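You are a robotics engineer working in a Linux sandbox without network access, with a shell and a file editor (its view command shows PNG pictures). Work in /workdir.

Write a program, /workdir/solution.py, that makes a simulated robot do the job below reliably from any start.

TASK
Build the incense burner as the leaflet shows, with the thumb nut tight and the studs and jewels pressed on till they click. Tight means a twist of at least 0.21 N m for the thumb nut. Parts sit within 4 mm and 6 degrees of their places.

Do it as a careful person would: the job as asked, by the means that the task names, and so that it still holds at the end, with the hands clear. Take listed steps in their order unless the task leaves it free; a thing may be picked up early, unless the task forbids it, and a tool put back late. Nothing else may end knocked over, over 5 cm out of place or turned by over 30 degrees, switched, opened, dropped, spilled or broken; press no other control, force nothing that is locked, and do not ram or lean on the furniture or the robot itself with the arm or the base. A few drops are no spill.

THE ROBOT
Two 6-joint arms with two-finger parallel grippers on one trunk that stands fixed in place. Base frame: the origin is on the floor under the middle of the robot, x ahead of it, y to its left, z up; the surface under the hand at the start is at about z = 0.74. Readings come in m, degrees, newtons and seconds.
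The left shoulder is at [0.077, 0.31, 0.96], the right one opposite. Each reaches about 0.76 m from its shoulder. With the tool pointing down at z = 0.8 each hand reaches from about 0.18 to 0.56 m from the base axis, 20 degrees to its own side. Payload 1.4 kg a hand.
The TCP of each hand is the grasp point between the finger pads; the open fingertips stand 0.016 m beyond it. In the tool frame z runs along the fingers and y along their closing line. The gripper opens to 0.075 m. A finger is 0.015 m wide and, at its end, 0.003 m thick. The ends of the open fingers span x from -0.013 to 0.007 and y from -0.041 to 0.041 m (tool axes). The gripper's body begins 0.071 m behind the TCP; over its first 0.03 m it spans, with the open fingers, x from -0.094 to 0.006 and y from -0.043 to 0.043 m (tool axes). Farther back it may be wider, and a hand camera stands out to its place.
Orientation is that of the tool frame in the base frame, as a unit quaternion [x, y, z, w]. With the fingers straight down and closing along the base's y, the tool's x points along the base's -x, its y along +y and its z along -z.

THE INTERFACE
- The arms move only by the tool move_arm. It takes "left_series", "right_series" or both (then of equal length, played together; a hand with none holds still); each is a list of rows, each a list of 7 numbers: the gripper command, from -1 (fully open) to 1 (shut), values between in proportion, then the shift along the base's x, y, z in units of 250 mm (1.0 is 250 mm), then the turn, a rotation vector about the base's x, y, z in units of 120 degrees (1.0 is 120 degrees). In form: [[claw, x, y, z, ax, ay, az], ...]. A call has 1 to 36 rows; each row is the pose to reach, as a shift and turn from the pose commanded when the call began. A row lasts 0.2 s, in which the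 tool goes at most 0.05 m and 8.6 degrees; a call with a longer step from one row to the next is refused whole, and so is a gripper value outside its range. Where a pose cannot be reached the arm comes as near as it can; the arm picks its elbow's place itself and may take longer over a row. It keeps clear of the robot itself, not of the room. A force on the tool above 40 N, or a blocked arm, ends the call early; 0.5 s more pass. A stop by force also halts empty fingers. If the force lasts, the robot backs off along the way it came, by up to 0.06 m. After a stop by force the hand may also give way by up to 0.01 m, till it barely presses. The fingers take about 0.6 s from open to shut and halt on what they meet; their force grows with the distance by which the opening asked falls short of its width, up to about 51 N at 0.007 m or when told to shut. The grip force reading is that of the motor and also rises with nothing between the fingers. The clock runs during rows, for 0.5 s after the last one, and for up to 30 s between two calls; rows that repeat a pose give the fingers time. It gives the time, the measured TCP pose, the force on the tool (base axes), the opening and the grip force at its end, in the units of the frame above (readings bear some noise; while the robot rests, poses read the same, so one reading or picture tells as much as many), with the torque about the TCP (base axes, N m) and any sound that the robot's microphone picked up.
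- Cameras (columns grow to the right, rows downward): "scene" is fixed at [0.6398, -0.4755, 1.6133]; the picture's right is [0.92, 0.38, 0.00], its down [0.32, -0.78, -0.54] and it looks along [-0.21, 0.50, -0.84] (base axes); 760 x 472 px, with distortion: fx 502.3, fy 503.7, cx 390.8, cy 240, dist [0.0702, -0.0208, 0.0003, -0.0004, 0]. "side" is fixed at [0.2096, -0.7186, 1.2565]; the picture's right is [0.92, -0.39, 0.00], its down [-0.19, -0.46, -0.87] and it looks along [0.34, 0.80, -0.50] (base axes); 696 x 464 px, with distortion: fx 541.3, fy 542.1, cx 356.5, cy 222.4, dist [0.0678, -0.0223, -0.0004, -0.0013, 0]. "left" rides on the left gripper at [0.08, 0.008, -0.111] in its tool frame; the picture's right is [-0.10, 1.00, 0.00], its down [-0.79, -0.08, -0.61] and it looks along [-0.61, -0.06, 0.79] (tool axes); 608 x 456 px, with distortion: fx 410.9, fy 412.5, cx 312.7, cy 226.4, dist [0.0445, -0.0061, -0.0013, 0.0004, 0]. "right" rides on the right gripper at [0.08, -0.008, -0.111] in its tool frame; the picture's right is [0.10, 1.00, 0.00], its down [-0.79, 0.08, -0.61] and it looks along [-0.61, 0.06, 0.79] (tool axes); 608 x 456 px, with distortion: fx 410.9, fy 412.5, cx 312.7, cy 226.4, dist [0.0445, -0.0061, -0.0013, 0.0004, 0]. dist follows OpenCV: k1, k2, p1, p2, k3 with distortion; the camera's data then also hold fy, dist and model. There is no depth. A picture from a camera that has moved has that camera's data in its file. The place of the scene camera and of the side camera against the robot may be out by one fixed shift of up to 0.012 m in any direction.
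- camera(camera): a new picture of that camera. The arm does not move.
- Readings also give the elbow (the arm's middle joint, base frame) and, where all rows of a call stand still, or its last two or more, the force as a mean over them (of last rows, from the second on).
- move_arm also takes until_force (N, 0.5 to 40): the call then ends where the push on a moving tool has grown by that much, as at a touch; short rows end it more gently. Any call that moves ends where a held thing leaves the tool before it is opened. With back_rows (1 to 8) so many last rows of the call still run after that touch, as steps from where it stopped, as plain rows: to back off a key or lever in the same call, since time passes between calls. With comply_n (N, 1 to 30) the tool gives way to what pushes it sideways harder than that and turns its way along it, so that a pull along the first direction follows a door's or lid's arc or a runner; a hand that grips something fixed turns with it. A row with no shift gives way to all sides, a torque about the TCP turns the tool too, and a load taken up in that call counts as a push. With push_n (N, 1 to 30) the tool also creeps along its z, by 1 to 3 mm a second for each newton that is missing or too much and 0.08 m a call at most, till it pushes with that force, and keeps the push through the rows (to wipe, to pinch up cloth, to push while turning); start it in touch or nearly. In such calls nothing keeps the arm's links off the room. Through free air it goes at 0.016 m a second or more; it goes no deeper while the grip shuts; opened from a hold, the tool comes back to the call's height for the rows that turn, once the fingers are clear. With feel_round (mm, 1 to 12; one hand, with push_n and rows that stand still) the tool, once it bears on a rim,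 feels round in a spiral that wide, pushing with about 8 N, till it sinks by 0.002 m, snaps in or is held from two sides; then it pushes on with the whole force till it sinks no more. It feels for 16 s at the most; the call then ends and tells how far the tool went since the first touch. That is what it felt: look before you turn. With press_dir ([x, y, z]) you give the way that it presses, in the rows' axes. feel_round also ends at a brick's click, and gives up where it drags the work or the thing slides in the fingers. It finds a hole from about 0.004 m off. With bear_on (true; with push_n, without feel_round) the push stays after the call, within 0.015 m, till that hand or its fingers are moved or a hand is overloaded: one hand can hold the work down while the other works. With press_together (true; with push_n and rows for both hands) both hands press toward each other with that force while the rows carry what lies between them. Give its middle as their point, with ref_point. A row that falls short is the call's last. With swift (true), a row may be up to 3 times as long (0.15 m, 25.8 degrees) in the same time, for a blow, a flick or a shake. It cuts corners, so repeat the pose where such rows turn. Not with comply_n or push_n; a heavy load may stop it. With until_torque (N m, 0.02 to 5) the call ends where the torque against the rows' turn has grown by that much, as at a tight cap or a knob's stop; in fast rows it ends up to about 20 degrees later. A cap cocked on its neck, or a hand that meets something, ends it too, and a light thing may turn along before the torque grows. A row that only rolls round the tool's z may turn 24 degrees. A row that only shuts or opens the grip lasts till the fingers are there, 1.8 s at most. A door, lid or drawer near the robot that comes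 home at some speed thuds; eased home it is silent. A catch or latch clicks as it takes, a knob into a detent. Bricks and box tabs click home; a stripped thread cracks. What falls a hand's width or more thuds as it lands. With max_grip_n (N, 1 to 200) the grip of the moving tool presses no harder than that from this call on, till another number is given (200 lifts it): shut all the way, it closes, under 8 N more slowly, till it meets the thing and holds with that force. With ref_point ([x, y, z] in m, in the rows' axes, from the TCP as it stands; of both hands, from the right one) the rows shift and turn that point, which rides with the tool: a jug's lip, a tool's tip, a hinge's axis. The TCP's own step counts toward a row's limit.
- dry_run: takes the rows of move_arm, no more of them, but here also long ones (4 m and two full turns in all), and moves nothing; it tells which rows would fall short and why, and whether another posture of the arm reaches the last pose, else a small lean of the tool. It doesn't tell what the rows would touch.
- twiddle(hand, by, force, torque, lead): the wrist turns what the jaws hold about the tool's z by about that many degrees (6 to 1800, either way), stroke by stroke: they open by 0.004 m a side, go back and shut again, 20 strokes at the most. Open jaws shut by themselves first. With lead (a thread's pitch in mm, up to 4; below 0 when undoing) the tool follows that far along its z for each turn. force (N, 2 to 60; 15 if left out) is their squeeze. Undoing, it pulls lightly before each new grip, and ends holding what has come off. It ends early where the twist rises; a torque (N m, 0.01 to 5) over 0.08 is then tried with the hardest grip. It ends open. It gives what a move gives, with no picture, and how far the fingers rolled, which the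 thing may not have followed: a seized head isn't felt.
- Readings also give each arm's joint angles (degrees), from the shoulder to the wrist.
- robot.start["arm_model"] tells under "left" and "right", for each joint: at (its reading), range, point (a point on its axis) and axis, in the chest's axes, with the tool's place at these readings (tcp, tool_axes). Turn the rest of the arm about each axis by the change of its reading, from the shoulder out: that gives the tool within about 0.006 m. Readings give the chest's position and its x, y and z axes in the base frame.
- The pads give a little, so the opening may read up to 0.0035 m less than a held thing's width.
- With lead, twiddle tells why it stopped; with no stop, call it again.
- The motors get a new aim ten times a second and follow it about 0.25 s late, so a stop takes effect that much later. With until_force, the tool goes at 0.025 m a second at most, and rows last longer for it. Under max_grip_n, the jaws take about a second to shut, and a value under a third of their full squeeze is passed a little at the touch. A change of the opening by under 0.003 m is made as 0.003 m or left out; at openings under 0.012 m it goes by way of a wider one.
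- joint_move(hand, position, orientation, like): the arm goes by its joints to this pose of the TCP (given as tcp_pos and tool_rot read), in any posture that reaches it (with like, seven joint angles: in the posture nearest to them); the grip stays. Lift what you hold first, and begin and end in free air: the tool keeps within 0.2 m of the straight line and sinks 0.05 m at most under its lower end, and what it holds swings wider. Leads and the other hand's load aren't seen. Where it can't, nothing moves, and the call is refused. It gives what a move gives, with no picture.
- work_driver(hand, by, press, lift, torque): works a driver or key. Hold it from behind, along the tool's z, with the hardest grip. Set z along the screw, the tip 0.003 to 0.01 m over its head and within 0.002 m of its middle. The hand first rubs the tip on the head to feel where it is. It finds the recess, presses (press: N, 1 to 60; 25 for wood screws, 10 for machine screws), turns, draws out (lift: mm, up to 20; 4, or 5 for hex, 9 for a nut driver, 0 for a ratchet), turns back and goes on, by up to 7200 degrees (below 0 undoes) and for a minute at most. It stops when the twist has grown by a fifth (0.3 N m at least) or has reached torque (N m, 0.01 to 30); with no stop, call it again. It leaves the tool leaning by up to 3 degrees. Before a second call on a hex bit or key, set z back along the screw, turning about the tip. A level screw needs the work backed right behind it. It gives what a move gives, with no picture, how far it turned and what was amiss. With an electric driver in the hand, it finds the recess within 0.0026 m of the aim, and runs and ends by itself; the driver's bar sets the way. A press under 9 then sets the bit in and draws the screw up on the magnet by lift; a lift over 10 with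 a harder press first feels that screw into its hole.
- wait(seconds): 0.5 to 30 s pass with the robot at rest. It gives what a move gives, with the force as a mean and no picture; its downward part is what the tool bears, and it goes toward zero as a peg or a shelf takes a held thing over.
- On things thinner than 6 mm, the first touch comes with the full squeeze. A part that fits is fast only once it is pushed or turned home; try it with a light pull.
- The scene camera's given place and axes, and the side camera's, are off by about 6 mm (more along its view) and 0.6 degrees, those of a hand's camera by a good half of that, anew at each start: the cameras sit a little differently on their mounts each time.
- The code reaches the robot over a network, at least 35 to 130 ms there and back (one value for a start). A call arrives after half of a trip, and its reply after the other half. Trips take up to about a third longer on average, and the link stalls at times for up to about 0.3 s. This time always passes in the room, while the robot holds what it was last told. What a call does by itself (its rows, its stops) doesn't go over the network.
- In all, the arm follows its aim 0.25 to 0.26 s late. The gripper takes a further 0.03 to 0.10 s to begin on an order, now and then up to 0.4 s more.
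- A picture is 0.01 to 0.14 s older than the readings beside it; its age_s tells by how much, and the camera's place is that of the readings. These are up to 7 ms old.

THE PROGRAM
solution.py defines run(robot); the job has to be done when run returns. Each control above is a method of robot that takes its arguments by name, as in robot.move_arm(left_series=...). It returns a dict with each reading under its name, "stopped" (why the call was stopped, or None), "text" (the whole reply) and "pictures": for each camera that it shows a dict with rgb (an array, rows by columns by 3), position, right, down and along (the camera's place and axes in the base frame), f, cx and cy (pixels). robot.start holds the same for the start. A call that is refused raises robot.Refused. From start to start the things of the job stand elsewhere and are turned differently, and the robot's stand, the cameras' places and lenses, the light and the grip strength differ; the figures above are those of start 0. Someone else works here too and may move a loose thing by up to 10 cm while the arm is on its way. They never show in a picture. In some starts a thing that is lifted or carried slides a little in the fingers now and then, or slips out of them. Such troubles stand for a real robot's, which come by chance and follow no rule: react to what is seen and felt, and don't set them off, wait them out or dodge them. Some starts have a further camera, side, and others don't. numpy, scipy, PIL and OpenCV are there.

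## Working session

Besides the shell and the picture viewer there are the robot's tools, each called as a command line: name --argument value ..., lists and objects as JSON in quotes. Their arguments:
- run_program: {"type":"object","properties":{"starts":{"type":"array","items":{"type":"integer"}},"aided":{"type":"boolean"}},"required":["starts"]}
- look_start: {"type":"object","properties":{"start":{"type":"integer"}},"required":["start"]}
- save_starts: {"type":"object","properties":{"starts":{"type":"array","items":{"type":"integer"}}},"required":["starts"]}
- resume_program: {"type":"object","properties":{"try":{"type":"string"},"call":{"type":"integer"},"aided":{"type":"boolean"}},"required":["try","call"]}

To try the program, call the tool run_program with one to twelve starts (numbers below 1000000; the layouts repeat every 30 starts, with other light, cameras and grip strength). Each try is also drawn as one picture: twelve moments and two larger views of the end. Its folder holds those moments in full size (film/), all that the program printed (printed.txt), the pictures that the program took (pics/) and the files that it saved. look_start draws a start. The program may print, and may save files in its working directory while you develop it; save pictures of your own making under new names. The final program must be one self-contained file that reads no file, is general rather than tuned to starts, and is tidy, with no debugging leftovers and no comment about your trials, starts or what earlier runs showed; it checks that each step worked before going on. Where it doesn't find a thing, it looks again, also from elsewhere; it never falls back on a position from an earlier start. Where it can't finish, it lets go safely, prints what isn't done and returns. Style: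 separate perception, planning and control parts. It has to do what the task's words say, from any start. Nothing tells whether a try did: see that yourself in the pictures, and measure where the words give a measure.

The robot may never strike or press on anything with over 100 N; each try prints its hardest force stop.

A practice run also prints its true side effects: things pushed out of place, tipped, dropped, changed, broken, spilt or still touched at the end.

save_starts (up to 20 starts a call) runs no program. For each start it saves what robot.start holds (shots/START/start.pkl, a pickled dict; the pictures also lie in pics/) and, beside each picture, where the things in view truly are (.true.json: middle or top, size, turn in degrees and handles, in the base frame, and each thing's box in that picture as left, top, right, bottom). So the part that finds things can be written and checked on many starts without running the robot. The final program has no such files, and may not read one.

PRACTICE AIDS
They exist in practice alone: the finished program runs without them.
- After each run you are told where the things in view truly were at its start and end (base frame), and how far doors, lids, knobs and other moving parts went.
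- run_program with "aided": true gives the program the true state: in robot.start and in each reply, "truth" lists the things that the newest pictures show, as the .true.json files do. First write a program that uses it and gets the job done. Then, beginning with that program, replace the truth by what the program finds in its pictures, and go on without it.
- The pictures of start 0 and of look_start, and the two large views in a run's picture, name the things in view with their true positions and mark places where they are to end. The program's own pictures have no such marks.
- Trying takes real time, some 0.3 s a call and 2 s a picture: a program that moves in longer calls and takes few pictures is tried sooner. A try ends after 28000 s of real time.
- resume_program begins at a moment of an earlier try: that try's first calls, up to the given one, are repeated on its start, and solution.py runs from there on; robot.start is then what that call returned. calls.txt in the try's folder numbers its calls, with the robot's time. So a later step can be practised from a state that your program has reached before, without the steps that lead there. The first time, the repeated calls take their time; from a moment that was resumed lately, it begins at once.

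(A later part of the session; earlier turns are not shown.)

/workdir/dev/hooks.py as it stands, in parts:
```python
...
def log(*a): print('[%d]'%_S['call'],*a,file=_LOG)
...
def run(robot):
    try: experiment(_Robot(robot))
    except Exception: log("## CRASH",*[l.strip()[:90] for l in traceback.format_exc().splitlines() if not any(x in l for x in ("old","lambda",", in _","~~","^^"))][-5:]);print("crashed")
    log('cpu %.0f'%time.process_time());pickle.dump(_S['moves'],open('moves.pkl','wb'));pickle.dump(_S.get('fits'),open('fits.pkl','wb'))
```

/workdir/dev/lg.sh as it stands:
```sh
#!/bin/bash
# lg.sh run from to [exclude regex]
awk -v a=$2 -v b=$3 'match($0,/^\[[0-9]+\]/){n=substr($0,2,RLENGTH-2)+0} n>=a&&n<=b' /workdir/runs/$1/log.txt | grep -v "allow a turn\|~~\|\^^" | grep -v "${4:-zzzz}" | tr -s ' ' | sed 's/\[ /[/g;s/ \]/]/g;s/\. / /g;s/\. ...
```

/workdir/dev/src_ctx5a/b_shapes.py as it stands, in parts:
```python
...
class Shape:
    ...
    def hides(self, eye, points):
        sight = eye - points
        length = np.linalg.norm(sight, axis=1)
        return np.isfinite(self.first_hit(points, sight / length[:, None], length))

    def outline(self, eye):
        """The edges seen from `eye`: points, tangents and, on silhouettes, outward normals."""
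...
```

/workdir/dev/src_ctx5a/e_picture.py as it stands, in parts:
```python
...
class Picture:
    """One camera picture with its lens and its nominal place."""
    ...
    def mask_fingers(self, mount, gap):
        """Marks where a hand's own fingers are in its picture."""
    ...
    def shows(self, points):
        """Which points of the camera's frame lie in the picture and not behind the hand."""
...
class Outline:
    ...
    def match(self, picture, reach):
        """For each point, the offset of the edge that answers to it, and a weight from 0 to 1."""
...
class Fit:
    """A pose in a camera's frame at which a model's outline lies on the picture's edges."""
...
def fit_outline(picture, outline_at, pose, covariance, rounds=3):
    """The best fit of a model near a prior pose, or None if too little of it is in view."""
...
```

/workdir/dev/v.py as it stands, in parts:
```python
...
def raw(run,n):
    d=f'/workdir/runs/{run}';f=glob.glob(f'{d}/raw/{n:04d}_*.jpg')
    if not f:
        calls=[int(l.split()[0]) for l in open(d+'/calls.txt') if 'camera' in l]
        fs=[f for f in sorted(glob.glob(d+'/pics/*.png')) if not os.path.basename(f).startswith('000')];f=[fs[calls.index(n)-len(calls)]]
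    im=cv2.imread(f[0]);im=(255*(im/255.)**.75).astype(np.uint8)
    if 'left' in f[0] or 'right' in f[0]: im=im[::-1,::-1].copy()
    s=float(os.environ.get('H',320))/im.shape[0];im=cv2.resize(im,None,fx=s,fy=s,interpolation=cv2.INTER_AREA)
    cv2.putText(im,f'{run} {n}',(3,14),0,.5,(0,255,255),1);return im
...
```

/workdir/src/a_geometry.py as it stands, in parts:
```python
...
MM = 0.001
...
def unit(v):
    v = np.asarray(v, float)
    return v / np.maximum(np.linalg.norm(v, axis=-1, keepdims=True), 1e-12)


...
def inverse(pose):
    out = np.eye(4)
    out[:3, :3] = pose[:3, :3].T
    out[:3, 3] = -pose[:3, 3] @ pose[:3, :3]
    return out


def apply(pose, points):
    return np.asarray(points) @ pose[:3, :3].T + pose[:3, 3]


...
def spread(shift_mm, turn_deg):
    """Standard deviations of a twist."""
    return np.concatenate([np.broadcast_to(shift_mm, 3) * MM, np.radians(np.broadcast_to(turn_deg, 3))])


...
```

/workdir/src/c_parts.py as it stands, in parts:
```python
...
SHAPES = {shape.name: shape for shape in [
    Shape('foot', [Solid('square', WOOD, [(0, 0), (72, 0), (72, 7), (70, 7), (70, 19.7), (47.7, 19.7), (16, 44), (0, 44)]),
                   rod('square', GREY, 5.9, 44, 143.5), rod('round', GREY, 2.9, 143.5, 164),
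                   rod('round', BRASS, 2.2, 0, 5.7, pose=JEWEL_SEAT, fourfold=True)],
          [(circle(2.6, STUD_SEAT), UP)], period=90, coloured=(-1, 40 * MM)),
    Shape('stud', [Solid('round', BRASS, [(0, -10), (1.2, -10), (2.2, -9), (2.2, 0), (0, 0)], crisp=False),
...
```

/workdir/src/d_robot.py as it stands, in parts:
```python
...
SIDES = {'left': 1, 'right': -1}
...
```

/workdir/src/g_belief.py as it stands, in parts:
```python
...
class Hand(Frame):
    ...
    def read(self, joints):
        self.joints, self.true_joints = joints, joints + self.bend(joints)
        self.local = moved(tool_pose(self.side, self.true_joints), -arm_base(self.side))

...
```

run_program --starts '[130,131,132,133,134,135,136,137]'

```text
start 130: the program ran to its end; ended at 1887 s after 1214 calls; force stops 0; side effects: none; picture: runs/028_start130/film.png
truly, at the start (base frame, m): burner foot middle [0.5, -0.082, 0.822], turned -90.0 degrees; brass band middle [0.34, -0.023, 0.745], turned 128.0 degrees; turned bead middle [0.554, 0.081, 0.756], turned -21.0 degrees; brass band middle [0.633, -0.125, 0.745], turned 76.0 degrees; flared neck middle [0.566, 0.341, 0.752], turned -92.0 degrees; square capital middle [0.681, 0.286, 0.753], turned -156.0 degrees; thick washer middle [0.681, 0.077, 0.743], turned -121.0 degrees; burner body middle [0.622, -0.218, 0.79], turned 12.0 degrees; brass liner middle [0.764, -0.397, 0.758], turned -96.0 degrees; iron grate middle [0.581, -0.501, 0.75], turned -115.0 degrees; pierced lid middle [0.485, -0.285, 0.766], turned 152.0 degrees; thumb nut middle [0.461, 0.079, 0.747], turned -160.0 degrees; brass corner stud middle [0.275, -0.325, 0.749], turned -153.0 degrees; red jewel middle [0.34, -0.128, 0.746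], turned -131.0 degrees; brass corner stud middle [0.341, -0.203, 0.749], turned 68.0 degrees; red jewel middle [0.621, 0.018, 0.746], turned -170.0 degrees
truly, at the end (base frame, m): burner foot middle [0.377, 0.053, 0.822], turned 0.0 degrees; brass band middle [0.377, 0.054, 0.789], turned -21.0 degrees; turned bead middle [0.377, 0.053, 0.81], turned -21.0 degrees; brass band middle [0.377, 0.055, 0.831], turned 169.0 degrees; flared neck middle [0.377, 0.053, 0.848], turned -135.0 degrees; square capital middle [0.377, 0.054, 0.872], turned 91.0 degrees; thick washer middle [0.376, 0.053, 0.888], turned -163.0 degrees; burner body middle [0.377, 0.054, 0.919], turned 92.0 degrees; brass liner middle [0.377, 0.054, 0.944], turned 3.0 degrees; iron grate middle [0.376, 0.054, 0.94], turned -52.0 degrees; pierced lid middle [0.376, 0.053, 0.981], turned -177.0 degrees; thumb nut middle [0.377, 0.053, 0.899], turned 74.0 degrees; brass corner stud middle [0.434, 0.112, 0.762], turned -118.0 degrees; red jewel middle [0.377, 0.016, 0.776], turned -136.0 degrees; brass corner stud middle [0.435, -0.004, 0.761], turned -171.0 degrees; red jewel middle [0.377, 0.091, 0.776], turned -164.0 degrees

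start 131: the program ran to its end; ended at 1300 s after 914 calls; force stops 0; side effects: none; picture: runs/028_start131/film.png
truly, at the start (base frame, m): burner foot middle [0.472, -0.036, 0.822], turned -105.0 degrees; brass band middle [0.387, 0.103, 0.745], turned -106.0 degrees; turned bead middle [0.479, 0.182, 0.756], turned 87.0 degrees; brass band middle [0.607, 0.335, 0.745], turned 76.0 degrees; flared neck middle [0.476, 0.273, 0.752], turned 175.0 degrees; square capital middle [0.57, 0.222, 0.753], turned -3.0 degrees; thick washer middle [0.654, 0.261, 0.743], turned 160.0 degrees; burner body middle [0.629, -0.229, 0.79], turned -20.0 degrees; brass liner middle [0.63, -0.366, 0.758], turned 165.0 degrees; iron grate middle [0.609, -0.108, 0.75], turned -10.0 degrees; pierced lid middle [0.518, -0.235, 0.766], turned 85.0 degrees; thumb nut middle [0.399, 0.268, 0.747], turned -38.0 degrees; brass corner stud middle [0.466, 0.118, 0.749], turned -138.0 degrees; red jewel middle [0.64, 0.034, 0.746], turned 115.0 degrees; brass corner stud middle [0.5, 0.088, 0.749], turned 106.0 degrees; red jewel middle [0.349, -0.327, 0.746], turned -2.0 degrees
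truly, at the end (base frame, m): burner foot middle [0.386, 0.028, 0.822], turned -90.0 degrees; brass band middle [0.386, 0.028, 0.789], turned -60.0 degrees; turned bead middle [0.386, 0.029, 0.81], turned -170.0 degrees; brass band middle [0.385, 0.028, 0.831], turned 41.0 degrees; flared neck middle [0.386, 0.028, 0.847], turned 125.0 degrees; square capital middle [0.386, 0.028, 0.872], turned -6.0 degrees; thick washer middle [0.385, 0.028, 0.888], turned 77.0 degrees; burner body middle [0.385, 0.027, 0.919], turned -6.0 degrees; brass liner middle [0.385, 0.029, 0.944], turned -95.0 degrees; iron grate middle [0.384, 0.027, 0.94], turned 15.0 degrees; pierced lid middle [0.386, 0.03, 0.981], turned 85.0 degrees; thumb nut middle [0.386, 0.028, 0.899], turned -88.0 degrees; brass corner stud middle [0.466, 0.118, 0.749], turned -138.0 degrees; red jewel middle [0.423, 0.028, 0.776], turned 121.0 degrees; brass corner stud middle [0.5, 0.088, 0.749], turned 106.0 degrees; red jewel middle [0.385, -0.009, 0.776], turned 21.0 degrees

start 132: the program ran to its end; ended at 968 s after 632 calls; force stops 0; side effects: none; picture: runs/028_start132/film.png
truly, at the start (base frame, m): burner foot middle [0.5, 0.018, 0.822], turned -90.0 degrees; brass band middle [0.473, -0.176, 0.745], turned 30.0 degrees; turned bead middle [0.401, 0.245, 0.756], turned -101.0 degrees; brass band middle [0.322, -0.067, 0.745], turned 89.0 degrees; flared neck middle [0.713, 0.318, 0.752], turned 110.0 degrees; square capital middle [0.625, 0.158, 0.753], turned -101.0 degrees; thick washer middle [0.326, 0.041, 0.743], turned 178.0 degrees; burner body middle [0.605, -0.146, 0.79], turned -102.0 degrees; brass liner middle [0.595, -0.265, 0.758], turned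 97.0 degrees; iron grate middle [0.574, -0.42, 0.75], turned 134.0 degrees; pierced lid middle [0.629, 0.011, 0.766], turned -159.0 degrees; thumb nut middle [0.506, 0.188, 0.747], turned -10.0 degrees; brass corner stud middle [0.482, 0.123, 0.749], turned -6.0 degrees; red jewel middle [0.533, 0.331, 0.746], turned -166.0 degrees; brass corner stud middle [0.358, -0.003, 0.749], turned 50.0 degrees; red jewel middle [0.402, -0.054, 0.746], turned 120.0 degrees
truly, at the end (base frame, m): burner foot middle [0.363, 0.064, 0.822], turned -90.0 degrees; brass band middle [0.363, 0.064, 0.831], turned 89.0 degrees; turned bead middle [0.362, 0.065, 0.81], turned 139.0 degrees; brass band middle [0.364, 0.065, 0.789], turned -136.0 degrees; flared neck middle [0.713, 0.318, 0.752], turned 110.0 degrees; square capital middle [0.625, 0.158, 0.753], turned -101.0 degrees; thick washer middle [0.395, 0.399, 0.743], turned -123.0 degrees; burner body middle [0.605, -0.146, 0.79], turned -102.0 degrees; brass liner middle [0.595, -0.265, 0.758], turned 97.0 degrees; iron grate middle [0.574, -0.42, 0.75], turned 134.0 degrees; pierced lid middle [0.629, 0.011, 0.766], turned -159.0 degrees; thumb nut middle [0.506, 0.188, 0.747], turned -10.0 degrees; brass corner stud middle [0.421, 0.006, 0.761], turned -172.0 degrees; red jewel middle [0.363, 0.027, 0.776], turned 138.0 degrees; brass corner stud middle [0.421, 0.122, 0.761], turned 163.0 degrees; red jewel middle [0.363, 0.102, 0.776], turned 164.0 degrees

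start 133: the program ran to its end; ended at 1643 s after 1056 calls; force stops 0; side effects: none; picture: runs/028_start133/film.png
truly, at the start (base frame, m): burner foot middle [0.5, 0.018, 0.822], turned -90.0 degrees; brass band middle [0.56, 0.15, 0.745], turned -133.0 degrees; turned bead middle [0.381, 0.25, 0.756], turned 134.0 degrees; brass band middle [0.608, 0.387, 0.745], turned -63.0 degrees; flared neck middle [0.596, 0.27, 0.752], turned -157.0 degrees; square capital middle [0.451, 0.432, 0.753], turned 85.0 degrees; thick washer middle [0.353, 0.145, 0.743], turned -39.0 degrees; burner body middle [0.623, -0.167, 0.79], turned -83.0 degrees; brass liner middle [0.588, -0.313, 0.758], turned 100.0 degrees; iron grate middle [0.319, -0.226, 0.75], turned 117.0 degrees; pierced lid middle [0.438, -0.362, 0.766], turned -85.0 degrees; thumb nut middle [0.375, 0.328, 0.747], turned 5.0 degrees; brass corner stud middle [0.614, 0.084, 0.749], turned 110.0 degrees; red jewel middle [0.605, 0.013, 0.746], turned 29.0 degrees; brass corner stud middle [0.499, -0.27, 0.749], turned -25.0 degrees; red jewel middle [0.658, -0.059, 0.746], turned -76.0 degrees
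truly, at the end (base frame, m): burner foot middle [0.374, -0.014, 0.822], turned -88.0 degrees; brass band middle [0.373, -0.014, 0.789], turned -11.0 degrees; turned bead middle [0.374, -0.013, 0.81], turned -152.0 degrees; brass band middle [0.373, -0.014, 0.831], turned -121.0 degrees; flared neck middle [0.374, -0.015, 0.848], turned 159.0 degrees; square capital middle [0.374, -0.014, 0.872], turned 92.0 degrees; thick washer middle [0.374, -0.014, 0.888], turned -63.0 degrees; burner body middle [0.373, -0.013, 0.919], turned -88.0 degrees; brass liner middle [0.373, -0.012, 0.944], turned -177.0 degrees; iron grate middle [0.373, -0.012, 0.94], turned 119.0 degrees; pierced lid middle [0.373, -0.011, 0.981], turned 3.0 degrees; thumb nut middle [0.374, -0.014, 0.899], turned -43.0 degrees; brass corner stud middle [0.317, -0.074, 0.762], turned -23.0 degrees; red jewel middle [0.411, -0.013, 0.776], turned 19.0 degrees; brass corner stud middle [0.433, -0.071, 0.761], turned -5.0 degrees; red jewel middle [0.336, -0.015, 0.776], turned 82.0 degrees

start 134: the program ran to its end; ended at 1446 s after 986 calls; force stops 0; side effects: none; picture: runs/028_start134/film.png
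truly, at the start (base frame, m): burner foot middle [0.5, 0.068, 0.822], turned -90.0 degrees; brass band middle [0.549, 0.289, 0.745], turned -155.0 degrees; turned bead middle [0.319, 0.404, 0.756], turned 169.0 degrees; brass band middle [0.417, 0.266, 0.745], turned 1.0 degrees; flared neck middle [0.359, 0.162, 0.752], turned 53.0 degrees; square capital middle [0.499, 0.47, 0.753], turned 12.0 degrees; thick washer middle [0.489, 0.205, 0.743], turned -5.0 degrees; burner body middle [0.608, -0.087, 0.79], turned -84.0 degrees; brass liner middle [0.503, -0.324, 0.758], turned 79.0 degrees; iron grate middle [0.636, -0.22, 0.75], turned -148.0 degrees; pierced lid middle [0.488, -0.092, 0.766], turned -95.0 degrees; thumb nut middle [0.518, 0.378, 0.747], turned 53.0 degrees; brass corner stud middle [0.469, -0.209, 0.749], turned -178.0 degrees; red jewel middle [0.388, -0.015, 0.746], turned -27.0 degrees; brass corner stud middle [0.653, 0.092, 0.749], turned 51.0 degrees; red jewel middle [0.606, 0.073, 0.746], turned -5.0 degrees
truly, at the end (base frame, m): burner foot middle [0.39, 0.086, 0.822], turned -90.0 degrees; brass band middle [0.39, 0.086, 0.831], turned -123.0 degrees; turned bead middle [0.39, 0.086, 0.81], turned -159.0 degrees; brass band middle [0.39, 0.086, 0.789], turned 61.0 degrees; flared neck middle [0.39, 0.085, 0.848], turned 40.0 degrees; square capital middle [0.39, 0.086, 0.872], turned 0.0 degrees; thick washer middle [0.39, 0.086, 0.888], turned -32.0 degrees; burner body middle [0.391, 0.085, 0.919], turned -88.0 degrees; brass liner middle [0.391, 0.085, 0.944], turned -178.0 degrees; iron grate middle [0.391, 0.083, 0.94], turned -115.0 degrees; pierced lid middle [0.392, 0.085, 0.981], turned -88.0 degrees; thumb nut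 middle [0.39, 0.086, 0.899], turned -12.0 degrees; red jewel middle [0.352, 0.086, 0.776], turned 47.0 degrees; brass corner stud middle [0.448, 0.028, 0.761], turned 126.0 degrees; red jewel middle [0.427, 0.086, 0.776], turned -17.0 degrees; brass corner stud middle [0.448, 0.144, 0.761], turned 157.0 degrees

start 135: the program ran to its end; ended at 1048 s after 654 calls; force stops 0; side effects: none; picture: runs/028_start135/film.png
truly, at the start (base frame, m): burner foot middle [0.5, -0.032, 0.822], turned -90.0 degrees; brass band middle [0.371, -0.012, 0.745], turned 37.0 degrees; turned bead middle [0.629, 0.247, 0.756], turned -35.0 degrees; brass band middle [0.355, 0.068, 0.745], turned 93.0 degrees; flared neck middle [0.316, 0.274, 0.752], turned 95.0 degrees; square capital middle [0.562, 0.11, 0.753], turned -106.0 degrees; thick washer middle [0.509, 0.2, 0.743], turned -104.0 degrees; burner body middle [0.642, -0.252, 0.79], turned 4.0 degrees; brass liner middle [0.485, -0.428, 0.758], turned -170.0 degrees; iron grate middle [0.523, -0.278, 0.75], turned 27.0 degrees; pierced lid middle [0.306, -0.125, 0.766], turned 84.0 degrees; thumb nut middle [0.569, 0.365, 0.747], turned 124.0 degrees; brass corner stud middle [0.4, 0.134, 0.749], turned -54.0 degrees; red jewel middle [0.643, 0.074, 0.746], turned -31.0 degrees; brass corner stud middle [0.296, -0.185, 0.749], turned 52.0 degrees; red jewel middle [0.5, -0.131, 0.746], turned 60.0 degrees
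truly, at the end (base frame, m): burner foot middle [0.361, 0.043, 0.822], turned 0.0 degrees; brass band middle [0.354, -0.462, 0.745], turned -37.0 degrees; turned bead middle [0.629, 0.247, 0.756], turned -35.0 degrees; brass band middle [0.414, 0.294, 0.745], turned 138.0 degrees; flared neck middle [0.316, 0.274, 0.752], turned 95.0 degrees; square capital middle [0.562, 0.11, 0.753], turned -106.0 degrees; thick washer middle [0.509, 0.2, 0.743], turned -104.0 degrees; burner body middle [0.642, -0.254, 0.79], turned 6.0 degrees; brass liner middle [0.485, -0.428, 0.758], turned -170.0 degrees; iron grate middle [0.523, -0.278, 0.75], turned 27.0 degrees; pierced lid middle [0.306, -0.125, 0.766], turned 84.0 degrees; thumb nut middle [0.569, 0.365, 0.747], turned 124.0 degrees; brass corner stud middle [0.42, -0.015, 0.761], turned -92.0 degrees; red jewel middle [0.399, 0.043, 0.776], turned -17.0 degrees; brass corner stud middle [0.419, 0.101, 0.762], turned -132.0 degrees; red jewel middle [0.262, 0.003, 0.747], turned -159.0 degrees

start 136: the program ran to its end; ended at 88 s after 38 calls; force stops 0; side effects: none; picture: runs/028_start136/film.png
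truly, at the start (base frame, m): burner foot middle [0.5, 0.018, 0.822], turned -90.0 degrees; brass band middle [0.542, 0.468, 0.745], turned -167.0 degrees; turned bead middle [0.372, 0.202, 0.756], turned 17.0 degrees; brass band middle [0.34, 0.386, 0.745], turned 153.0 degrees; flared neck middle [0.632, 0.404, 0.752], turned 2.0 degrees; square capital middle [0.616, 0.199, 0.753], turned -121.0 degrees; thick washer middle [0.366, 0.269, 0.743], turned -127.0 degrees; burner body middle [0.599, -0.129, 0.79], turned 117.0 degrees; brass liner middle [0.65, -0.308, 0.758], turned -173.0 degrees; iron grate middle [0.488, -0.229, 0.75], turned 19.0 degrees; pierced lid middle [0.635, -0.007, 0.766], turned 47.0 degrees; thumb nut middle [0.504, 0.292, 0.747], turned 99.0 degrees; brass corner stud middle [0.425, -0.312, 0.749], turned 38.0 degrees; red jewel middle [0.342, 0.13, 0.746], turned 178.0 degrees; brass corner stud middle [0.383, 0.01, 0.749], turned -175.0 degrees; red jewel middle [0.489, 0.194, 0.746], turned -40.0 degrees
truly, at the end (base frame, m): burner foot middle [0.5, 0.018, 0.822], turned -90.0 degrees; brass band middle [0.542, 0.468, 0.745], turned -167.0 degrees; turned bead middle [0.372, 0.202, 0.756], turned 17.0 degrees; brass band middle [0.34, 0.386, 0.745], turned 153.0 degrees; flared neck middle [0.632, 0.404, 0.752], turned 2.0 degrees; square capital middle [0.616, 0.199, 0.753], turned -121.0 degrees; thick washer middle [0.366, 0.269, 0.743], turned -127.0 degrees; burner body middle [0.599, -0.129, 0.79], turned 117.0 degrees; brass liner middle [0.65, -0.308, 0.758], turned -173.0 degrees; iron grate middle [0.488, -0.229, 0.75], turned 19.0 degrees; pierced lid middle [0.635, -0.007, 0.766], turned 47.0 degrees; thumb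 nut middle [0.504, 0.292, 0.747], turned 99.0 degrees; brass corner stud middle [0.425, -0.312, 0.749], turned 38.0 degrees; red jewel middle [0.342, 0.13, 0.746], turned 178.0 degrees; brass corner stud middle [0.333, 0.113, 0.747], turned -8.0 degrees; red jewel middle [0.489, 0.194, 0.746], turned -40.0 degrees

start 137: the program ran to its end; ended at 1685 s after 1184 calls; force stops 0; side effects: none; picture: runs/028_start137/film.png
truly, at the start (base frame, m): burner foot middle [0.5, 0.218, 0.822], turned -90.0 degrees; brass band middle [0.49, 0.509, 0.745], turned -76.0 degrees; turned bead middle [0.304, 0.479, 0.756], turned 91.0 degrees; brass band middle [0.59, 0.644, 0.745], turned -79.0 degrees; flared neck middle [0.569, 0.505, 0.752], turned 2.0 degrees; square capital middle [0.5, 0.388, 0.753], turned -98.0 degrees; thick washer middle [0.667, 0.466, 0.743], turned 113.0 degrees; burner body middle [0.565, 0.071, 0.79], turned -104.0 degrees; brass liner middle [0.671, -0.126, 0.758], turned -149.0 degrees; iron grate middle [0.514, -0.068, 0.75], turned 86.0 degrees; pierced lid middle [0.339, 0.221, 0.766], turned 91.0 degrees; thumb nut middle [0.399, 0.626, 0.747], turned -108.0 degrees; brass corner stud middle [0.419, 0.442, 0.749], turned 31.0 degrees; red jewel middle [0.58, 0.321, 0.746], turned 144.0 degrees; brass corner stud middle [0.42, -0.12, 0.749], turned 24.0 degrees; red jewel middle [0.333, -0.055, 0.746], turned 90.0 degrees
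truly, at the end (base frame, m): burner foot middle [0.375, -0.125, 0.822], turned -172.0 degrees; brass band middle [0.375, -0.124, 0.789], turned -125.0 degrees; turned bead middle [0.375, -0.126, 0.81], turned 102.0 degrees; brass band middle [0.376, -0.125, 0.831], turned -175.0 degrees; flared neck middle [0.375, -0.124, 0.847], turned -64.0 degrees; square capital middle [0.375, -0.125, 0.872], turned -172.0 degrees; thick washer middle [0.375, -0.124, 0.888], turned 35.0 degrees; burner body middle [0.374, -0.124, 0.919], turned -172.0 degrees; brass liner middle [0.377, -0.124, 0.944], turned -172.0 degrees; iron grate middle [0.378, -0.12, 0.94], turned 20.0 degrees; pierced lid middle [0.377, -0.123, 0.981], turned 9.0 degrees; thumb nut middle [0.375, -0.125, 0.899], turned 125.0 degrees; brass corner stud middle [0.441, -0.173, 0.761], turned 130.0 degrees; red jewel middle [0.338, -0.13, 0.776], turned 68.0 degrees; brass corner stud middle [0.424, -0.059, 0.762], turned -101.0 degrees; red jewel middle [0.37, -0.088, 0.776], turned 110.0 degrees
```

```bash
cd /workdir; cat > dev/sb.py <<'E'
import sys,glob,re,itertools
for d in sorted(glob.glob('/workdir/runs/%s*/log.txt'%sys.argv[1])):
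    ev=[]
    for l in open(d):
        m=re.match(r'\[(\d+)\] +(## (SETBACK|SKIP|GAVE|CRASH|ALL|search|press again|survey|SQUARED|refit)(.*)|TEXT.*?(heard: [a-z, ]*))',l)
        if not m or 'torque grew' in l or (m[5] and m[5]=='heard: snap'): continue
        ev.append((int(m[1]),(m[5] or (m[3].replace('SETBACK','')+m[4])).strip().replace('the ','')[:400 if 'CRASH' in l else 75]))
    out=[]
    for k,g in itertools.groupby(ev,key=lambda e:e[1]):
        g=list(g);out.append('%d %s%s'%(g[0][0],k,' x%d'%len(g) if len(g)>1 else ''))
    print('==',d.split('/')[-2],' | '.join(out[:int(sys.argv[2]) if len(sys.argv)>2 else 16]))
E
python dev/sb.py 028
```

```text
== 028_start130 25 survey [('body', 7), ('stud', 6), ('stud', 3)] [] | 245 stud is not in fingers x3 | 269 stud is not where it was | 269 search stud | 309 fingers do not get round stud | 309 could not fit 1 more stud: fingers do not get round stud | 309 SKIP | 574 jewel does not find its way in | 826 left arm was stopped (stopped in row 5 (left hand): held thing left tool; c | 830 nut is not where it was | 830 search nut | 1084 SQUARED 0.1 | 1213 ALL DONE
== 028_start131 25 survey [('nut', 4), ('jewel', 4)] ['band', 'washer'] | 27 band is not where it was | 33 stud is not in fingers x5 | 69 could not fit 4 more stud: stud is not in fingers | 69 SKIP | 81 stud is not in fingers x2 | 208 press again jewel | 422 search band | 913 ALL DONE
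== 028_start132 25 survey [('nut', 7), ('jewel', 6), ('jewel', 3)] ['neck'] | 185 stud is not where it was | 576 search neck x6 | 631 could not fit 1 more neck: stud is not where it was | 631 GAVE UP
== 028_start133 25 survey [('jewel', 7), ('nut', 6), ('stud', 5), ('jewel', 4), ('neck', 1)] [ | 106 stud is not in fingers | 113 stud is not where it was | 124 stud is not in fingers x2 | 247 search stud x5 | 263 stud is not where it was | 263 could not fit 1 more stud: stud is not where it was | 263 SKIP | 935 SQUARED 0.6 | 1055 ALL DONE
== 028_start134 25 survey [('stud', 8), ('stud', 7), ('band', 5), ('nut', 5)] [] | 327 press again jewel | 349 jewel is not where it was | 881 SQUARED 0.2 | 985 ALL DONE
== 028_start135 25 survey [('stud', 7), ('jewel', 6), ('bead', 6), ('nut', 5), ('stud', 5)] [] | 154 stud is not where it was | 427 jewel has missed its seat | 504 jewel is not on its seat | 606 search jewel x6 | 653 could not fit 1 more jewel: jewel is not on its seat | 653 GAVE UP
== 028_start136 25 survey [('nut', 6), ('jewel', 6), ('stud', 5), ('washer', 4)] ['stud', 'lin | 32 stud is not in fingers | 37 stud is not where it was | 37 stud cannot be taken x4 | 37 could not fit 4 more stud: stud cannot be taken | 37 SKIP | 37 stud cannot be taken x6 | 37 could not fit 4 more jewel: stud cannot be taken | 37 SKIP | 37 stud cannot be taken x6 | 37 could not fit 1 more band: stud cannot be taken | 37 GAVE UP
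== 028_start137 25 survey [('jewel', 7), ('band', 6), ('stud', 4), ('jewel', 4), ('jewel', 2), | 195 stud is not in fingers | 251 stud is not where it was | 549 left arm was stopped (stopped in row 7 (left hand): arm was blocked; comman | 551 jewel has missed its seat | 1060 SQUARED -0.5 | 1183 ALL DONE
```

```bash
cd /workdir; N=24 dev/lg.sh 028_start131 27 42; N=12 dev/lg.sh 028_start136 25 32;  python dev/v.py 3 028s131:29,31 028s136:27,29 028s133:100,102,103,101 028s130:238,239,240,241
```

```text
[27] fit left band None
[27] fit left band None
[27] ## SETBACK the band is not where it was
[27] ## move stud left cost 0.5 tilt 0 [318 56 749] to [419 360 750] 
[29] fit left stud n170 sup 0.79 surprise 2.2 [1.4 -2 2.8 -0.3 -0.5 0.2]
[30] nudge l [1.6 4.1 20.9] -> [0.9 -0.7 2.9 -0.4 -0.3 -0.3] F [-0.1, 0.6, 0.2]
[31] fit left stud n172 sup 0.78 surprise 0.7 [-0.3 -0 0.2 -0.1 -0.1 0.1]
[32] nudge l [2.3 0.2 12.5] -> [0.6 0.7 0.3 -0.1 -0.2 -0.1] F [1.1, 0.2, 0.2]
[33] gap l 0.0 -> 12.5 53.6
[33] ## SETBACK the stud is not in the fingers
[35] gap l 18.4 -> 18.3 0.1
[36] ## move stud left cost 0.4 tilt -5 [318 56 749] to [419 360 750] 
[38] fit left stud n166 sup 0.74 surprise 1.8 [-2 1.6 -1.5 0.2 0.3 -0.1]
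[39] nudge l [2.3 -0.6 27.3] -> [-0.4 -0.9 -0.7 0.3 0 -0.1] F [0.5, 0.1, 0.4]
[40] fit left stud n171 sup 0.77 surprise 1.2 [-0 -0.4 0.8 -0.2 -0 -0]
[41] nudge l [-0.4 -0.6 8.5] -> [-0.1 -0.7 0.5 0.3 0 -0.2] F [2.2, -1.2, -1.5]
[42] gap l 0.0 -> 12.5 54.4
[42] ## SETBACK the stud is not in the fingers
[25] ## survey [('nut', 6), ('jewel', 6), ('stud', 5), ('washer', 4)] ['stud', 'liner']
[25] ## move stud right cost 0.1 tilt 0 [382 13 749] to [399 -380 750] 
[27] fit right stud n169 sup 0.55 surprise 3.2 [2.4 0.2 0.1 3.4 2.6 3]
[27] fit right stud n169 sup 0.58 surprise 1.9 [3.8 1.2 -1.2 3.7 3.3 3.5]
[28] nudge r [-3.3 1.7 28] -> [0.9 0 -0.2 -0.1 -0.2 -0.2] F [1.1, -0.6, 0.4]
[29] fit right stud n173 sup 0.40 surprise 1.6 [1.4 0.1 -0.4 0.4 0.3 0.4]
[29] fit right stud n170 sup 0.57 surprise 2.8 [2.2 0.2 -0.4 4.9 6.3 5.5]
[30] nudge r [-3.8 1.9 0.2] -> [-0.4 0 -0.7 -0.3 -0.1 -0] F [-1.2, -0.2, 0.4]
[31] nudge r [-0.4 0.1 9.3] -> [-0.7 0.9 0.5 0 0.1 0.1] F [-2.0, -2.6, 0.9]
[32] gap r 0.0 -> 0.0 38.2
[32] ## SETBACK the stud is not in the fingers
no 100
no 102
no 238
no 239
no 241
```

View /workdir/dev/v.png

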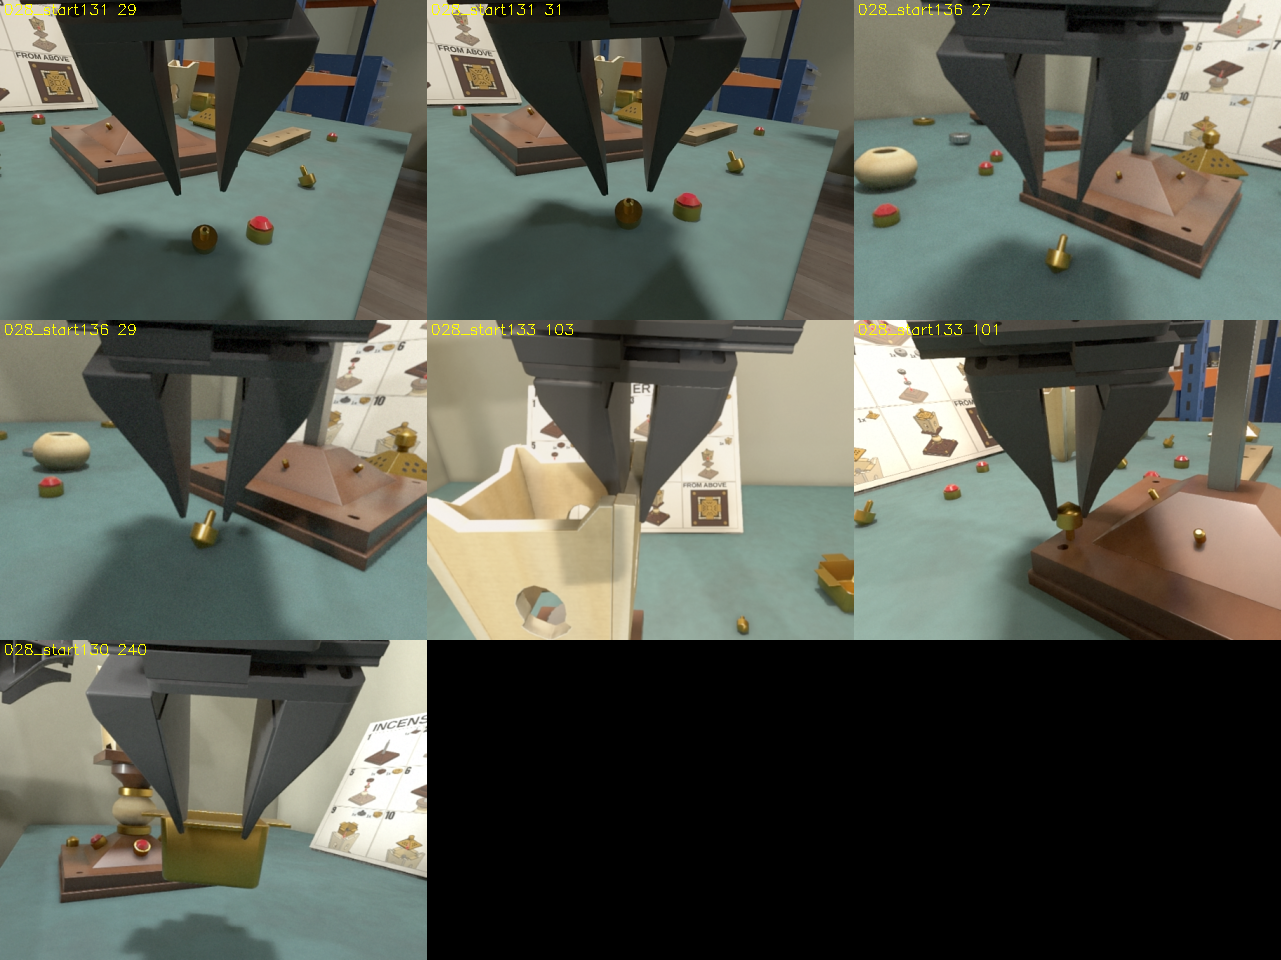

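```bash
cd /workdir; for s in 130 131 133 134; do echo $(ls runs/028_start$s/pics/*.png | wc -l) $(grep -c camera runs/028_start$s/calls.txt) $(ls runs/028_start$s/pics/*.png | tail -1); done; du -sh runs; df -h . | tail -1; for s in 130 133 137; do grep -B7 "SETBACK the stud is not in the f" runs/028_start$s/log.txt | grep "gap\|fit\|move" | cut -c1-100 | tr -s ' '; done | head -40
```

```text
308 304 runs/028_start130/pics/996_left.png
220 216 runs/028_start131/pics/974_right.png
255 251 runs/028_start133/pics/998_right.png
249 245 runs/028_start134/pics/998_right.png
1.8G	runs
/dev/vda        252G  3.3G   78G   5% /
[240] fit right stud n157 sup 0.48 surprise 2.1 [-3.2 0.5 -1.9 5.3 -0.6 3.8]
[242] fit right stud n163 sup 0.39 surprise 1.5 [ 0.1 -0.4 -0.1 -1. 0.3 -0.7]
[242] fit right stud n165 sup 0.55 surprise 2.0 [ 1.5 -0.5 -0.3 -5.2 2.3 -3.9]
[245] gap r 0.0 -> 0.0 35.7
[250] fit right stud n147 sup 0.35 surprise 3.0 [ 4.4 4.2 0.8 0.9 -0.8 0.8]
[250] fit right stud n147 sup 0.60 surprise 3.6 [ 8.4 7.3 0.4 7.8 -3.3 5.9]
[252] fit right stud n162 sup 0.49 surprise 1.1 [ 0.7 -0.7 0.3 0.3 0.2 0.2]
[252] fit right stud n160 sup 0.50 surprise 1.1 [ 0.5 -1.1 0.5 2.5 -0.2 1.7]
[254] gap r 0.0 -> 0.0 38.3
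[259] fit right stud n147 sup 0.57 surprise 1.0 [-0.8 -1.7 0.1 2.5 -0.6 1.8]
[261] fit right stud n161 sup 0.49 surprise 1.3 [ 0.1 0.9 0.4 0. -0. 0. ]
[261] fit right stud n163 sup 0.51 surprise 1.1 [ 1. 1.3 -0.1 -2.8 0.8 -2. ]
[264] gap r 0.0 -> 0.0 38.1
[101] fit right stud n173 sup 0.51 surprise 2.1 [ 2.9 -4.1 -2.6 -4.9 0.8 -3.4]
[103] fit right stud n168 sup 0.35 surprise 1.3 [ 0.7 -0.7 0.6 -0.2 -0. -0.2]
[103] fit right stud n168 sup 0.57 surprise 3.5 [ 3.6 -0.3 -0.9 -9.1 2.8 -6.6]
[106] gap r 0.0 -> 0.0 35.4
[119] fit right stud n173 sup 0.77 surprise 2.2 [-0.6 0.9 1.2 0.2 -0.3 -0.1]
[124] gap r 0.0 -> 12.5 50.2
[129] fit right stud n172 sup 0.75 surprise 1.3 [-1.1 -0.9 -0.7 0.3 0.1 0.2]
[131] fit right stud n168 sup 0.79 surprise 1.3 [-0.3 0.3 0.4 0.5 0. 0.2]
[135] gap r 0.0 -> 12.5 50.3
[190] fit left stud n153 sup 0.68 surprise 0.9 [-2.8 2. -0.1 -1.7 1. -1.4]
[192] fit left stud n164 sup 0.63 surprise 1.7 [ 1.2 0.5 -0.4 -0.4 0.1 -0.3]
[192] fit left stud n166 sup 0.77 surprise 2.6 [ 1.3 0.7 -0.3 -5.5 5. -5.2]
[195] gap l 0.0 -> 12.6 49.7
```

```bash
cd /workdir; sed -i "s/fs=\[f for f in sorted(glob.glob(d+'\/pics\/\*.png'))/fs=[f for f in sorted(glob.glob(d+'\/pics\/*.png'),key=lambda f:int(os.path.basename(f).split('_')[0]))/" dev/v.py; cat >> dev/load.py <<'E'
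import json,functools
@functools.cache
def _index(run):
    d=glob.glob('/workdir/runs/'+run.replace('s','_start') if '_' not in run else '/workdir/runs/'+run)[0]
    calls=[int(l.split()[0]) for l in open(d+'/calls.txt') if 'camera' in l]
    fs=[f for f in sorted(glob.glob(d+'/pics/*.png'),key=lambda f:int(os.path.basename(f).split('_')[0])) if not os.path.basename(f).startswith('000')]
    return d,dict(zip(calls[::-1],fs[::-1]))
def shot(run,call,mount=None,gap=None):
    f=_index(run)[1][call] if call else None;j=json.load(open(f[:-4]+'.json'));j['rgb']=cv2.imread(f)[...,::-1].copy()
    p=Picture(f[:-4].split('_')[-1],j);p.call=call
    if mount is not None: p.mask_fingers(mount,gap)
    return p
def fits(run): return pickle.load(open(_index(run)[0]+'/fits.pkl','rb')) or []
E
sed -n '/^class Picture/,/^class Outline/p' src/e_picture.py; sed -n '/^class Belief/,$p' src/g_belief.py; cat runs/028_start131/pics/0[1-2]*_left.json | head -c 600
```

```text
class Picture:
    """One camera picture with its lens and its nominal place."""

    def __init__(self, name, data):
        self.name = name
        self.focal = np.array([data['f'], data.get('fy', data['f'])], float)
        self.middle = np.array([data['cx'], data['cy']], float)
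        self.distortion = np.array(data.get('dist', np.zeros(5)), float)
        self.nominal = shift(*data['position'])
        u, _, vt = np.linalg.svd(np.array([data['right'], data['down'], data['along']], float).T)
        self.nominal[:3, :3] = u @ vt
        rgb = np.asarray(data['rgb'], np.float32)
        self.height, self.width = rgb.shape[:2]
        self.rgb = cv2.GaussianBlur(rgb, (0, 0), 0.7)
        self.finger_gap = None
        self.mount = None
        self.finger_masks = {}

    def project(self, points):
        """Pixels of points given in the camera's frame."""
        flat = points[..., :2] / np.maximum(points[..., 2:], 1e-3)
        x, y = flat[..., 0], flat[..., 1]
        k1, k2, p1, p2 = self.distortion[:4]
        r2 = np.minimum(x * x + y * y, 2.0)
        radial = 1 + r2 * (k1 + k2 * r2)
        bent = np.stack([x * radial + 2 * p1 * x * y + p2 * (r2 + 2 * x * x),
                         y * radial + 2 * p2 * x * y + p1 * (r2 + 2 * y * y)], -1)
        return bent * self.focal + self.middle

    def rays(self, pixels):
        """Unit directions, in the camera's frame, through pixels."""
        rays = np.ones(np.shape(pixels)[:-1] + (3,))
        rays[..., :2] = (pixels - self.middle) / self.focal
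        for _ in range(3):
            rays[..., :2] += (pixels - self.project(rays)) / self.focal
        return unit(rays)

    def contains(self, pixels, border=2):
        return ((pixels >= border) & (pixels <= [self.width - 1 - border, self.height - 1 - border])).all(-1)

    def lookup(self, image, pixels):
        columns = np.clip(pixels[..., 0] + 0.5, 0, self.width - 1).astype(int)
        return image[np.clip(pixels[..., 1] + 0.5, 0, self.height - 1).astype(int), columns]

    def mask_fingers(self, mount, gap):
        """Marks where a hand's own fingers are in its picture."""
        self.mount, self.finger_gap = mount, gap
        for sign in (-1, 1):
            mask = np.zeros((self.height, self.width), np.uint8)
            for corners in (FINGER_OUTLINE[:5], np.concatenate([FINGER_OUTLINE[[0, 4, 5]], FINGER_BASE])):
                pixels = self.project(apply(inverse(mount), (corners + [0, gap / 2, 0]) * [1, sign, 1]))
                cv2.fillConvexPoly(mask, cv2.convexHull(np.round(pixels).astype(np.int32)), 1)
            self.finger_masks[sign] = cv2.dilate(mask, np.ones((5, 5), np.uint8)).astype(bool)

    def shows(self, points):
        """Which points of the camera's frame lie in the picture and not behind the hand."""
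        pixels = self.project(points)
        shown = self.contains(pixels) & (points[..., 2] > 0.03)
        if self.mount is not None:
            local, eye = apply(self.mount, points), self.mount[:3, 3]
            sight = local - eye
            shown &= sight[..., 2] > -0.68 * sight[..., 0]
            for sign, mask in self.finger_masks.items():
                between = (sign * local[..., 1] < self.finger_gap / 2 + 0.5 * MM) & (local[..., 2] < 0.04)
                between &= sign * (0.85 * local[..., 1] + 0.15 * eye[1]) < self.finger_gap / 2 - 0.5 * MM
                shown &= between | ~self.lookup(mask, pixels)
        return shown

    def edge_strength(self, pixels, normals, offsets):
        """Contrast across edges, at offsets along their normals; a change of hue counts extra."""
        step = offsets[1] - offsets[0]
        pad = max(1, round(1 / step))
        reach = offsets[0] + step * np.arange(-pad, len(offsets) + pad)
        sideways = normals[:, ::-1] * [1, -1]
        line = (pixels[:, None] + normals[:, None] * reach[:, None]).astype(np.float32)
        colour = sum(cv2.remap(self.rgb, line + (sideways[:, None] * k).astype(np.float32), None, cv2.INTER_LINEAR,
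                               borderMode=cv2.BORDER_REPLICATE) for k in (-1.2, 0, 1.2)) / 3
        return contrast(colour[:, :-2 * pad], colour[:, 2 * pad:], colour.mean((1, 2))[:, None])


def contrast(before, after, brightness):
    change, hue = after - before, unit(after + before + 4)
    lighter = np.einsum('...k,...k->...', change, hue)
    other = np.maximum(np.einsum('...k,...k->...', change, change) - lighter ** 2, 0)
    return np.sqrt(lighter ** 2 + 12 * other) / (brightness + 30)


class Outline:
class Belief:
    def __init__(self):
        self.frames, self.covariance = [], np.zeros((0, 0))

    def _slot(self, frame):
        first = 6 * self.frames.index(frame)
        return slice(first, first + 6)

    def add(self, frame, covariance):
        self.frames.append(frame)
        self.covariance = np.pad(self.covariance, (0, 6))
        self.loosen(frame, covariance)
        return frame

    def remove(self, frame):
        slot = self._slot(frame)
        self.covariance = np.delete(np.delete(self.covariance, slot, 0), slot, 1)
        self.frames.remove(frame)

    def loosen(self, frame, covariance):
        self.covariance[self._slot(frame), self._slot(frame)] += covariance

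    def reset(self, frame, parent, local, covariance):
        self.remove(frame)
        frame.parent, frame.local = parent, local
        self.add(frame, covariance)

    def _jacobian(self, frame, point):
        """How the twist of a frame, taken about a point in the room's axes, depends on the state."""
        jacobian = np.zeros((6, len(self.covariance)))
        while frame is not None:
            axes = np.eye(3) if frame.parent is None else frame.parent.pose[:3, :3]
            jacobian[:, self._slot(frame)] = lever(point - frame.pose[:3, 3]) @ twist_axes(axes) @ frame.sensitivity()
            frame = frame.parent
        return jacobian

    def _relative(self, frame, base):
        pose, base_pose = frame.pose, np.eye(4) if base is None else base.pose
        jacobian = self._jacobian(frame, pose[:3, 3]) - self._jacobian(base, pose[:3, 3])
        return inverse(base_pose) @ pose, twist_axes(base_pose[:3, :3].T) @ jacobian

    def expect(self, frame, base):
        """The pose of one frame in another, with its covariance."""
        pose, jacobian = self._relative(frame, base)
        return pose, jacobian @ self.covariance @ jacobian.T

    def observe(self, frame, base, pose, information, pull=0.0):
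        """Takes in a measurement of one frame's pose in another."""
        applied = np.zeros(len(self.covariance))
        for _ in range(3):
            expected, jacobian = self._relative(frame, base)
            shared = self.covariance @ jacobian.T
            gain = shared @ np.linalg.inv(np.eye(6) + information @ jacobian @ shared)
            change = gain @ (information @ (twist_between(expected, pose) + jacobian @ applied) + pull)
            for each, step in zip(self.frames, (change - applied).reshape(-1, 6)):
                each.correct(step)
            applied = change
        self.covariance -= gain @ information @ shared.T
        self.covariance = (self.covariance + self.covariance.T) / 2

    def attach(self, frame, parent):
        """Lets a frame ride on another one from now on, where it is."""
        local, jacobian = self._relative(frame, parent)
        slot = self._slot(frame)
        self.covariance[slot] = jacobian @ self.covariance
        self.covariance[:, slot] = self.covariance @ jacobian.T
        frame.parent, frame.local = parent, local


{"position": [0.1371, 0.3117, 1.0912], "right": [0.1007, 0.9949, 0.0027], "down": [0.7866, -0.0814, 0.6122], "along": [0.6093, -0.0596, -0.7908], "f": 410.9, "cx": 312.7, "cy": 226.4, "fy": 412.5, "dist": [0.0445, -0.0061, -0.0013, 0.0004, 0], "model": "radial", "age_s": 0.04}{"position": [0.3382, 0.3098, 1.0807], "right": [0.1021, 0.9948, 0.0043], "down": [0.7825, -0.083, 0.617], "along": [0.6141, -0.0596, -0.7869], "f": 410.9, "cx": 312.7, "cy": 226.4, "fy": 412.5, "dist": [0.0445, -0.0061, -0.0013, 0.0004, 0], "model": "radial", "age_s": 0.044}{"position": [0.294, 0.147, 1.0786], "right": [
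```

```bash
cd /workdir; cat > dev/t15.py <<'E'
exec(open('/workdir/dev/load.py').read())
def source(p,shape,others):
    def at(T):
        m=shape.outline(inverse(T)[:3,3]);pts=apply(T,m[0]);k=p.shows(pts);lifted=pts-unit(pts)*.0015
        for n,O in others:
            I=inverse(O);k&=~SHAPES[n].hides(I[:3,3],apply(I,lifted))
        return [c[k] for c in m]
    return at
if __name__=='__main__':
  R=[]
  for d in sorted(glob.glob('/workdir/runs/02[68]_*'))[int(sys.argv[1])::2]:
    run=d.split('/')[-1]
    for call,cam,name,pose,sup,mount,gap,exp,held,others in fits(run):
        F=dict(others).get('foot')
        if cam not in SIDES or held or F is None or call<26: continue
        sh=SHAPES[name];low=lambda F,T:apply(inverse(F)@T,sh.cloud)[:,2].min()
        if abs(low(F,exp))>.004: continue
        p=shot(run,call,mount,gap)
        ff=fit_outline(p,source(p,SHAPES['foot'],[o for o in others if o[0]!='foot']+[(name,exp)]),F,np.diag(spread(3,1)**2))
        if not ff or ff.support<.6 or ff.count<120: continue
        J=np.r_[ff.pose[:3,2],np.cross(exp[:3,3]-ff.pose[:3,3],ff.pose[:3,2])];sd=math.sqrt(J@np.linalg.inv(ff.information+np.linalg.inv(np.diag(spread(3,1)**2)))@J)
        f=Fit(p,source(p,sh,others),pose,pose,np.diag(spread(15,.7)**2),(3,2,2,2))
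        R.append((run,call,name,f.support,sd/MM,(low(ff.pose,pose)-low(F,exp))/MM,(low(ff.pose,f.pose)-low(F,exp))/MM,inverse(ff.pose)[2,3]/MM,ff.pose,f.pose,mount,gap,others))
  pickle.dump(R,open('/workdir/dev/cal%s.pkl'%sys.argv[1],'wb'))
E
(python dev/t15.py 0 & python dev/t15.py 1; wait); python3 -c "
import pickle,numpy as np
np.set_printoptions(precision=1,suppress=True,linewidth=200)
R=sum([pickle.load(open('dev/cal%d.pkl'%i,'rb')) for i in (0,1)],[])
for n in sorted({r[2] for r in R}):
    A=np.array([r[3:8] for r in R if r[2]==n and r[4]<1.2 and r[3]>.45])
    if len(A): print(n,len(A),'sup %.2f sd %.1f'%(np.median(A[:,0]),np.median(A[:,1])),'belief err',np.percentile(A[:,2],[10,50,90]),'free fit %',np.percentile(100*A[:,3]/A[:,4],[10,50,90]))
print([(r[0][-3:],r[1],round(r[4],1),round(r[5],1),round(r[6],1)) for r in R if r[2]=='stud' and r[0][-3:] in('131','133','137')][:22])
" | sed 's/np.float64//g'
```

```text
band 2 sup 0.72 sd 0.6 belief err [1.8 2.1 2.4] free fit % [1.5 1.6 1.8]
jewel 11 sup 0.65 sd 0.6 belief err [-1.   0.8  1.2] free fit % [-0.4  0.2  0.7]
liner 1 sup 0.72 sd 0.6 belief err [-1. -1. -1.] free fit % [-1. -1. -1.]
nut 2 sup 0.57 sd 0.8 belief err [0.5 1.  1.5] free fit % [0.3 0.7 1.1]
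stud 29 sup 0.78 sd 0.5 belief err [-2.6 -1.5  0.1] free fit % [-3.  -1.6 -0.2]
[('131', 29, 0.7, (-1.7), (-1.8)), ('131', 31, 0.6, (-1.1), (-0.7)), ('131', 38, 0.5, (-2.5), (-2.2)), ('131', 40, 0.5, (-1.9), (-1.4)), ('131', 47, 0.5, (-2.3), (-1.7)), ('131', 49, 0.4, (-1.5), (-0.9)), ('131', 56, 0.7, (-2.0), (-0.5)), ('131', 58, 0.6, (-1.6), (-0.6)), ('131', 65, 0.6, (-2.6), (-4.5)), ('131', 67, 0.5, (-1.8), (-0.3)), ('131', 74, 0.6, (-2.7), (-2.0)), ('131', 76, 0.5, (-2.2), (-1.9)), ('131', 86, 0.6, (-2.4), (-1.7)), ('131', 88, 0.5, (-1.4), (-1.0)), ('131', 95, 0.7, (-2.8), (-1.2)), ('131', 97, 0.6, (-2.7), (-2.8))]
```

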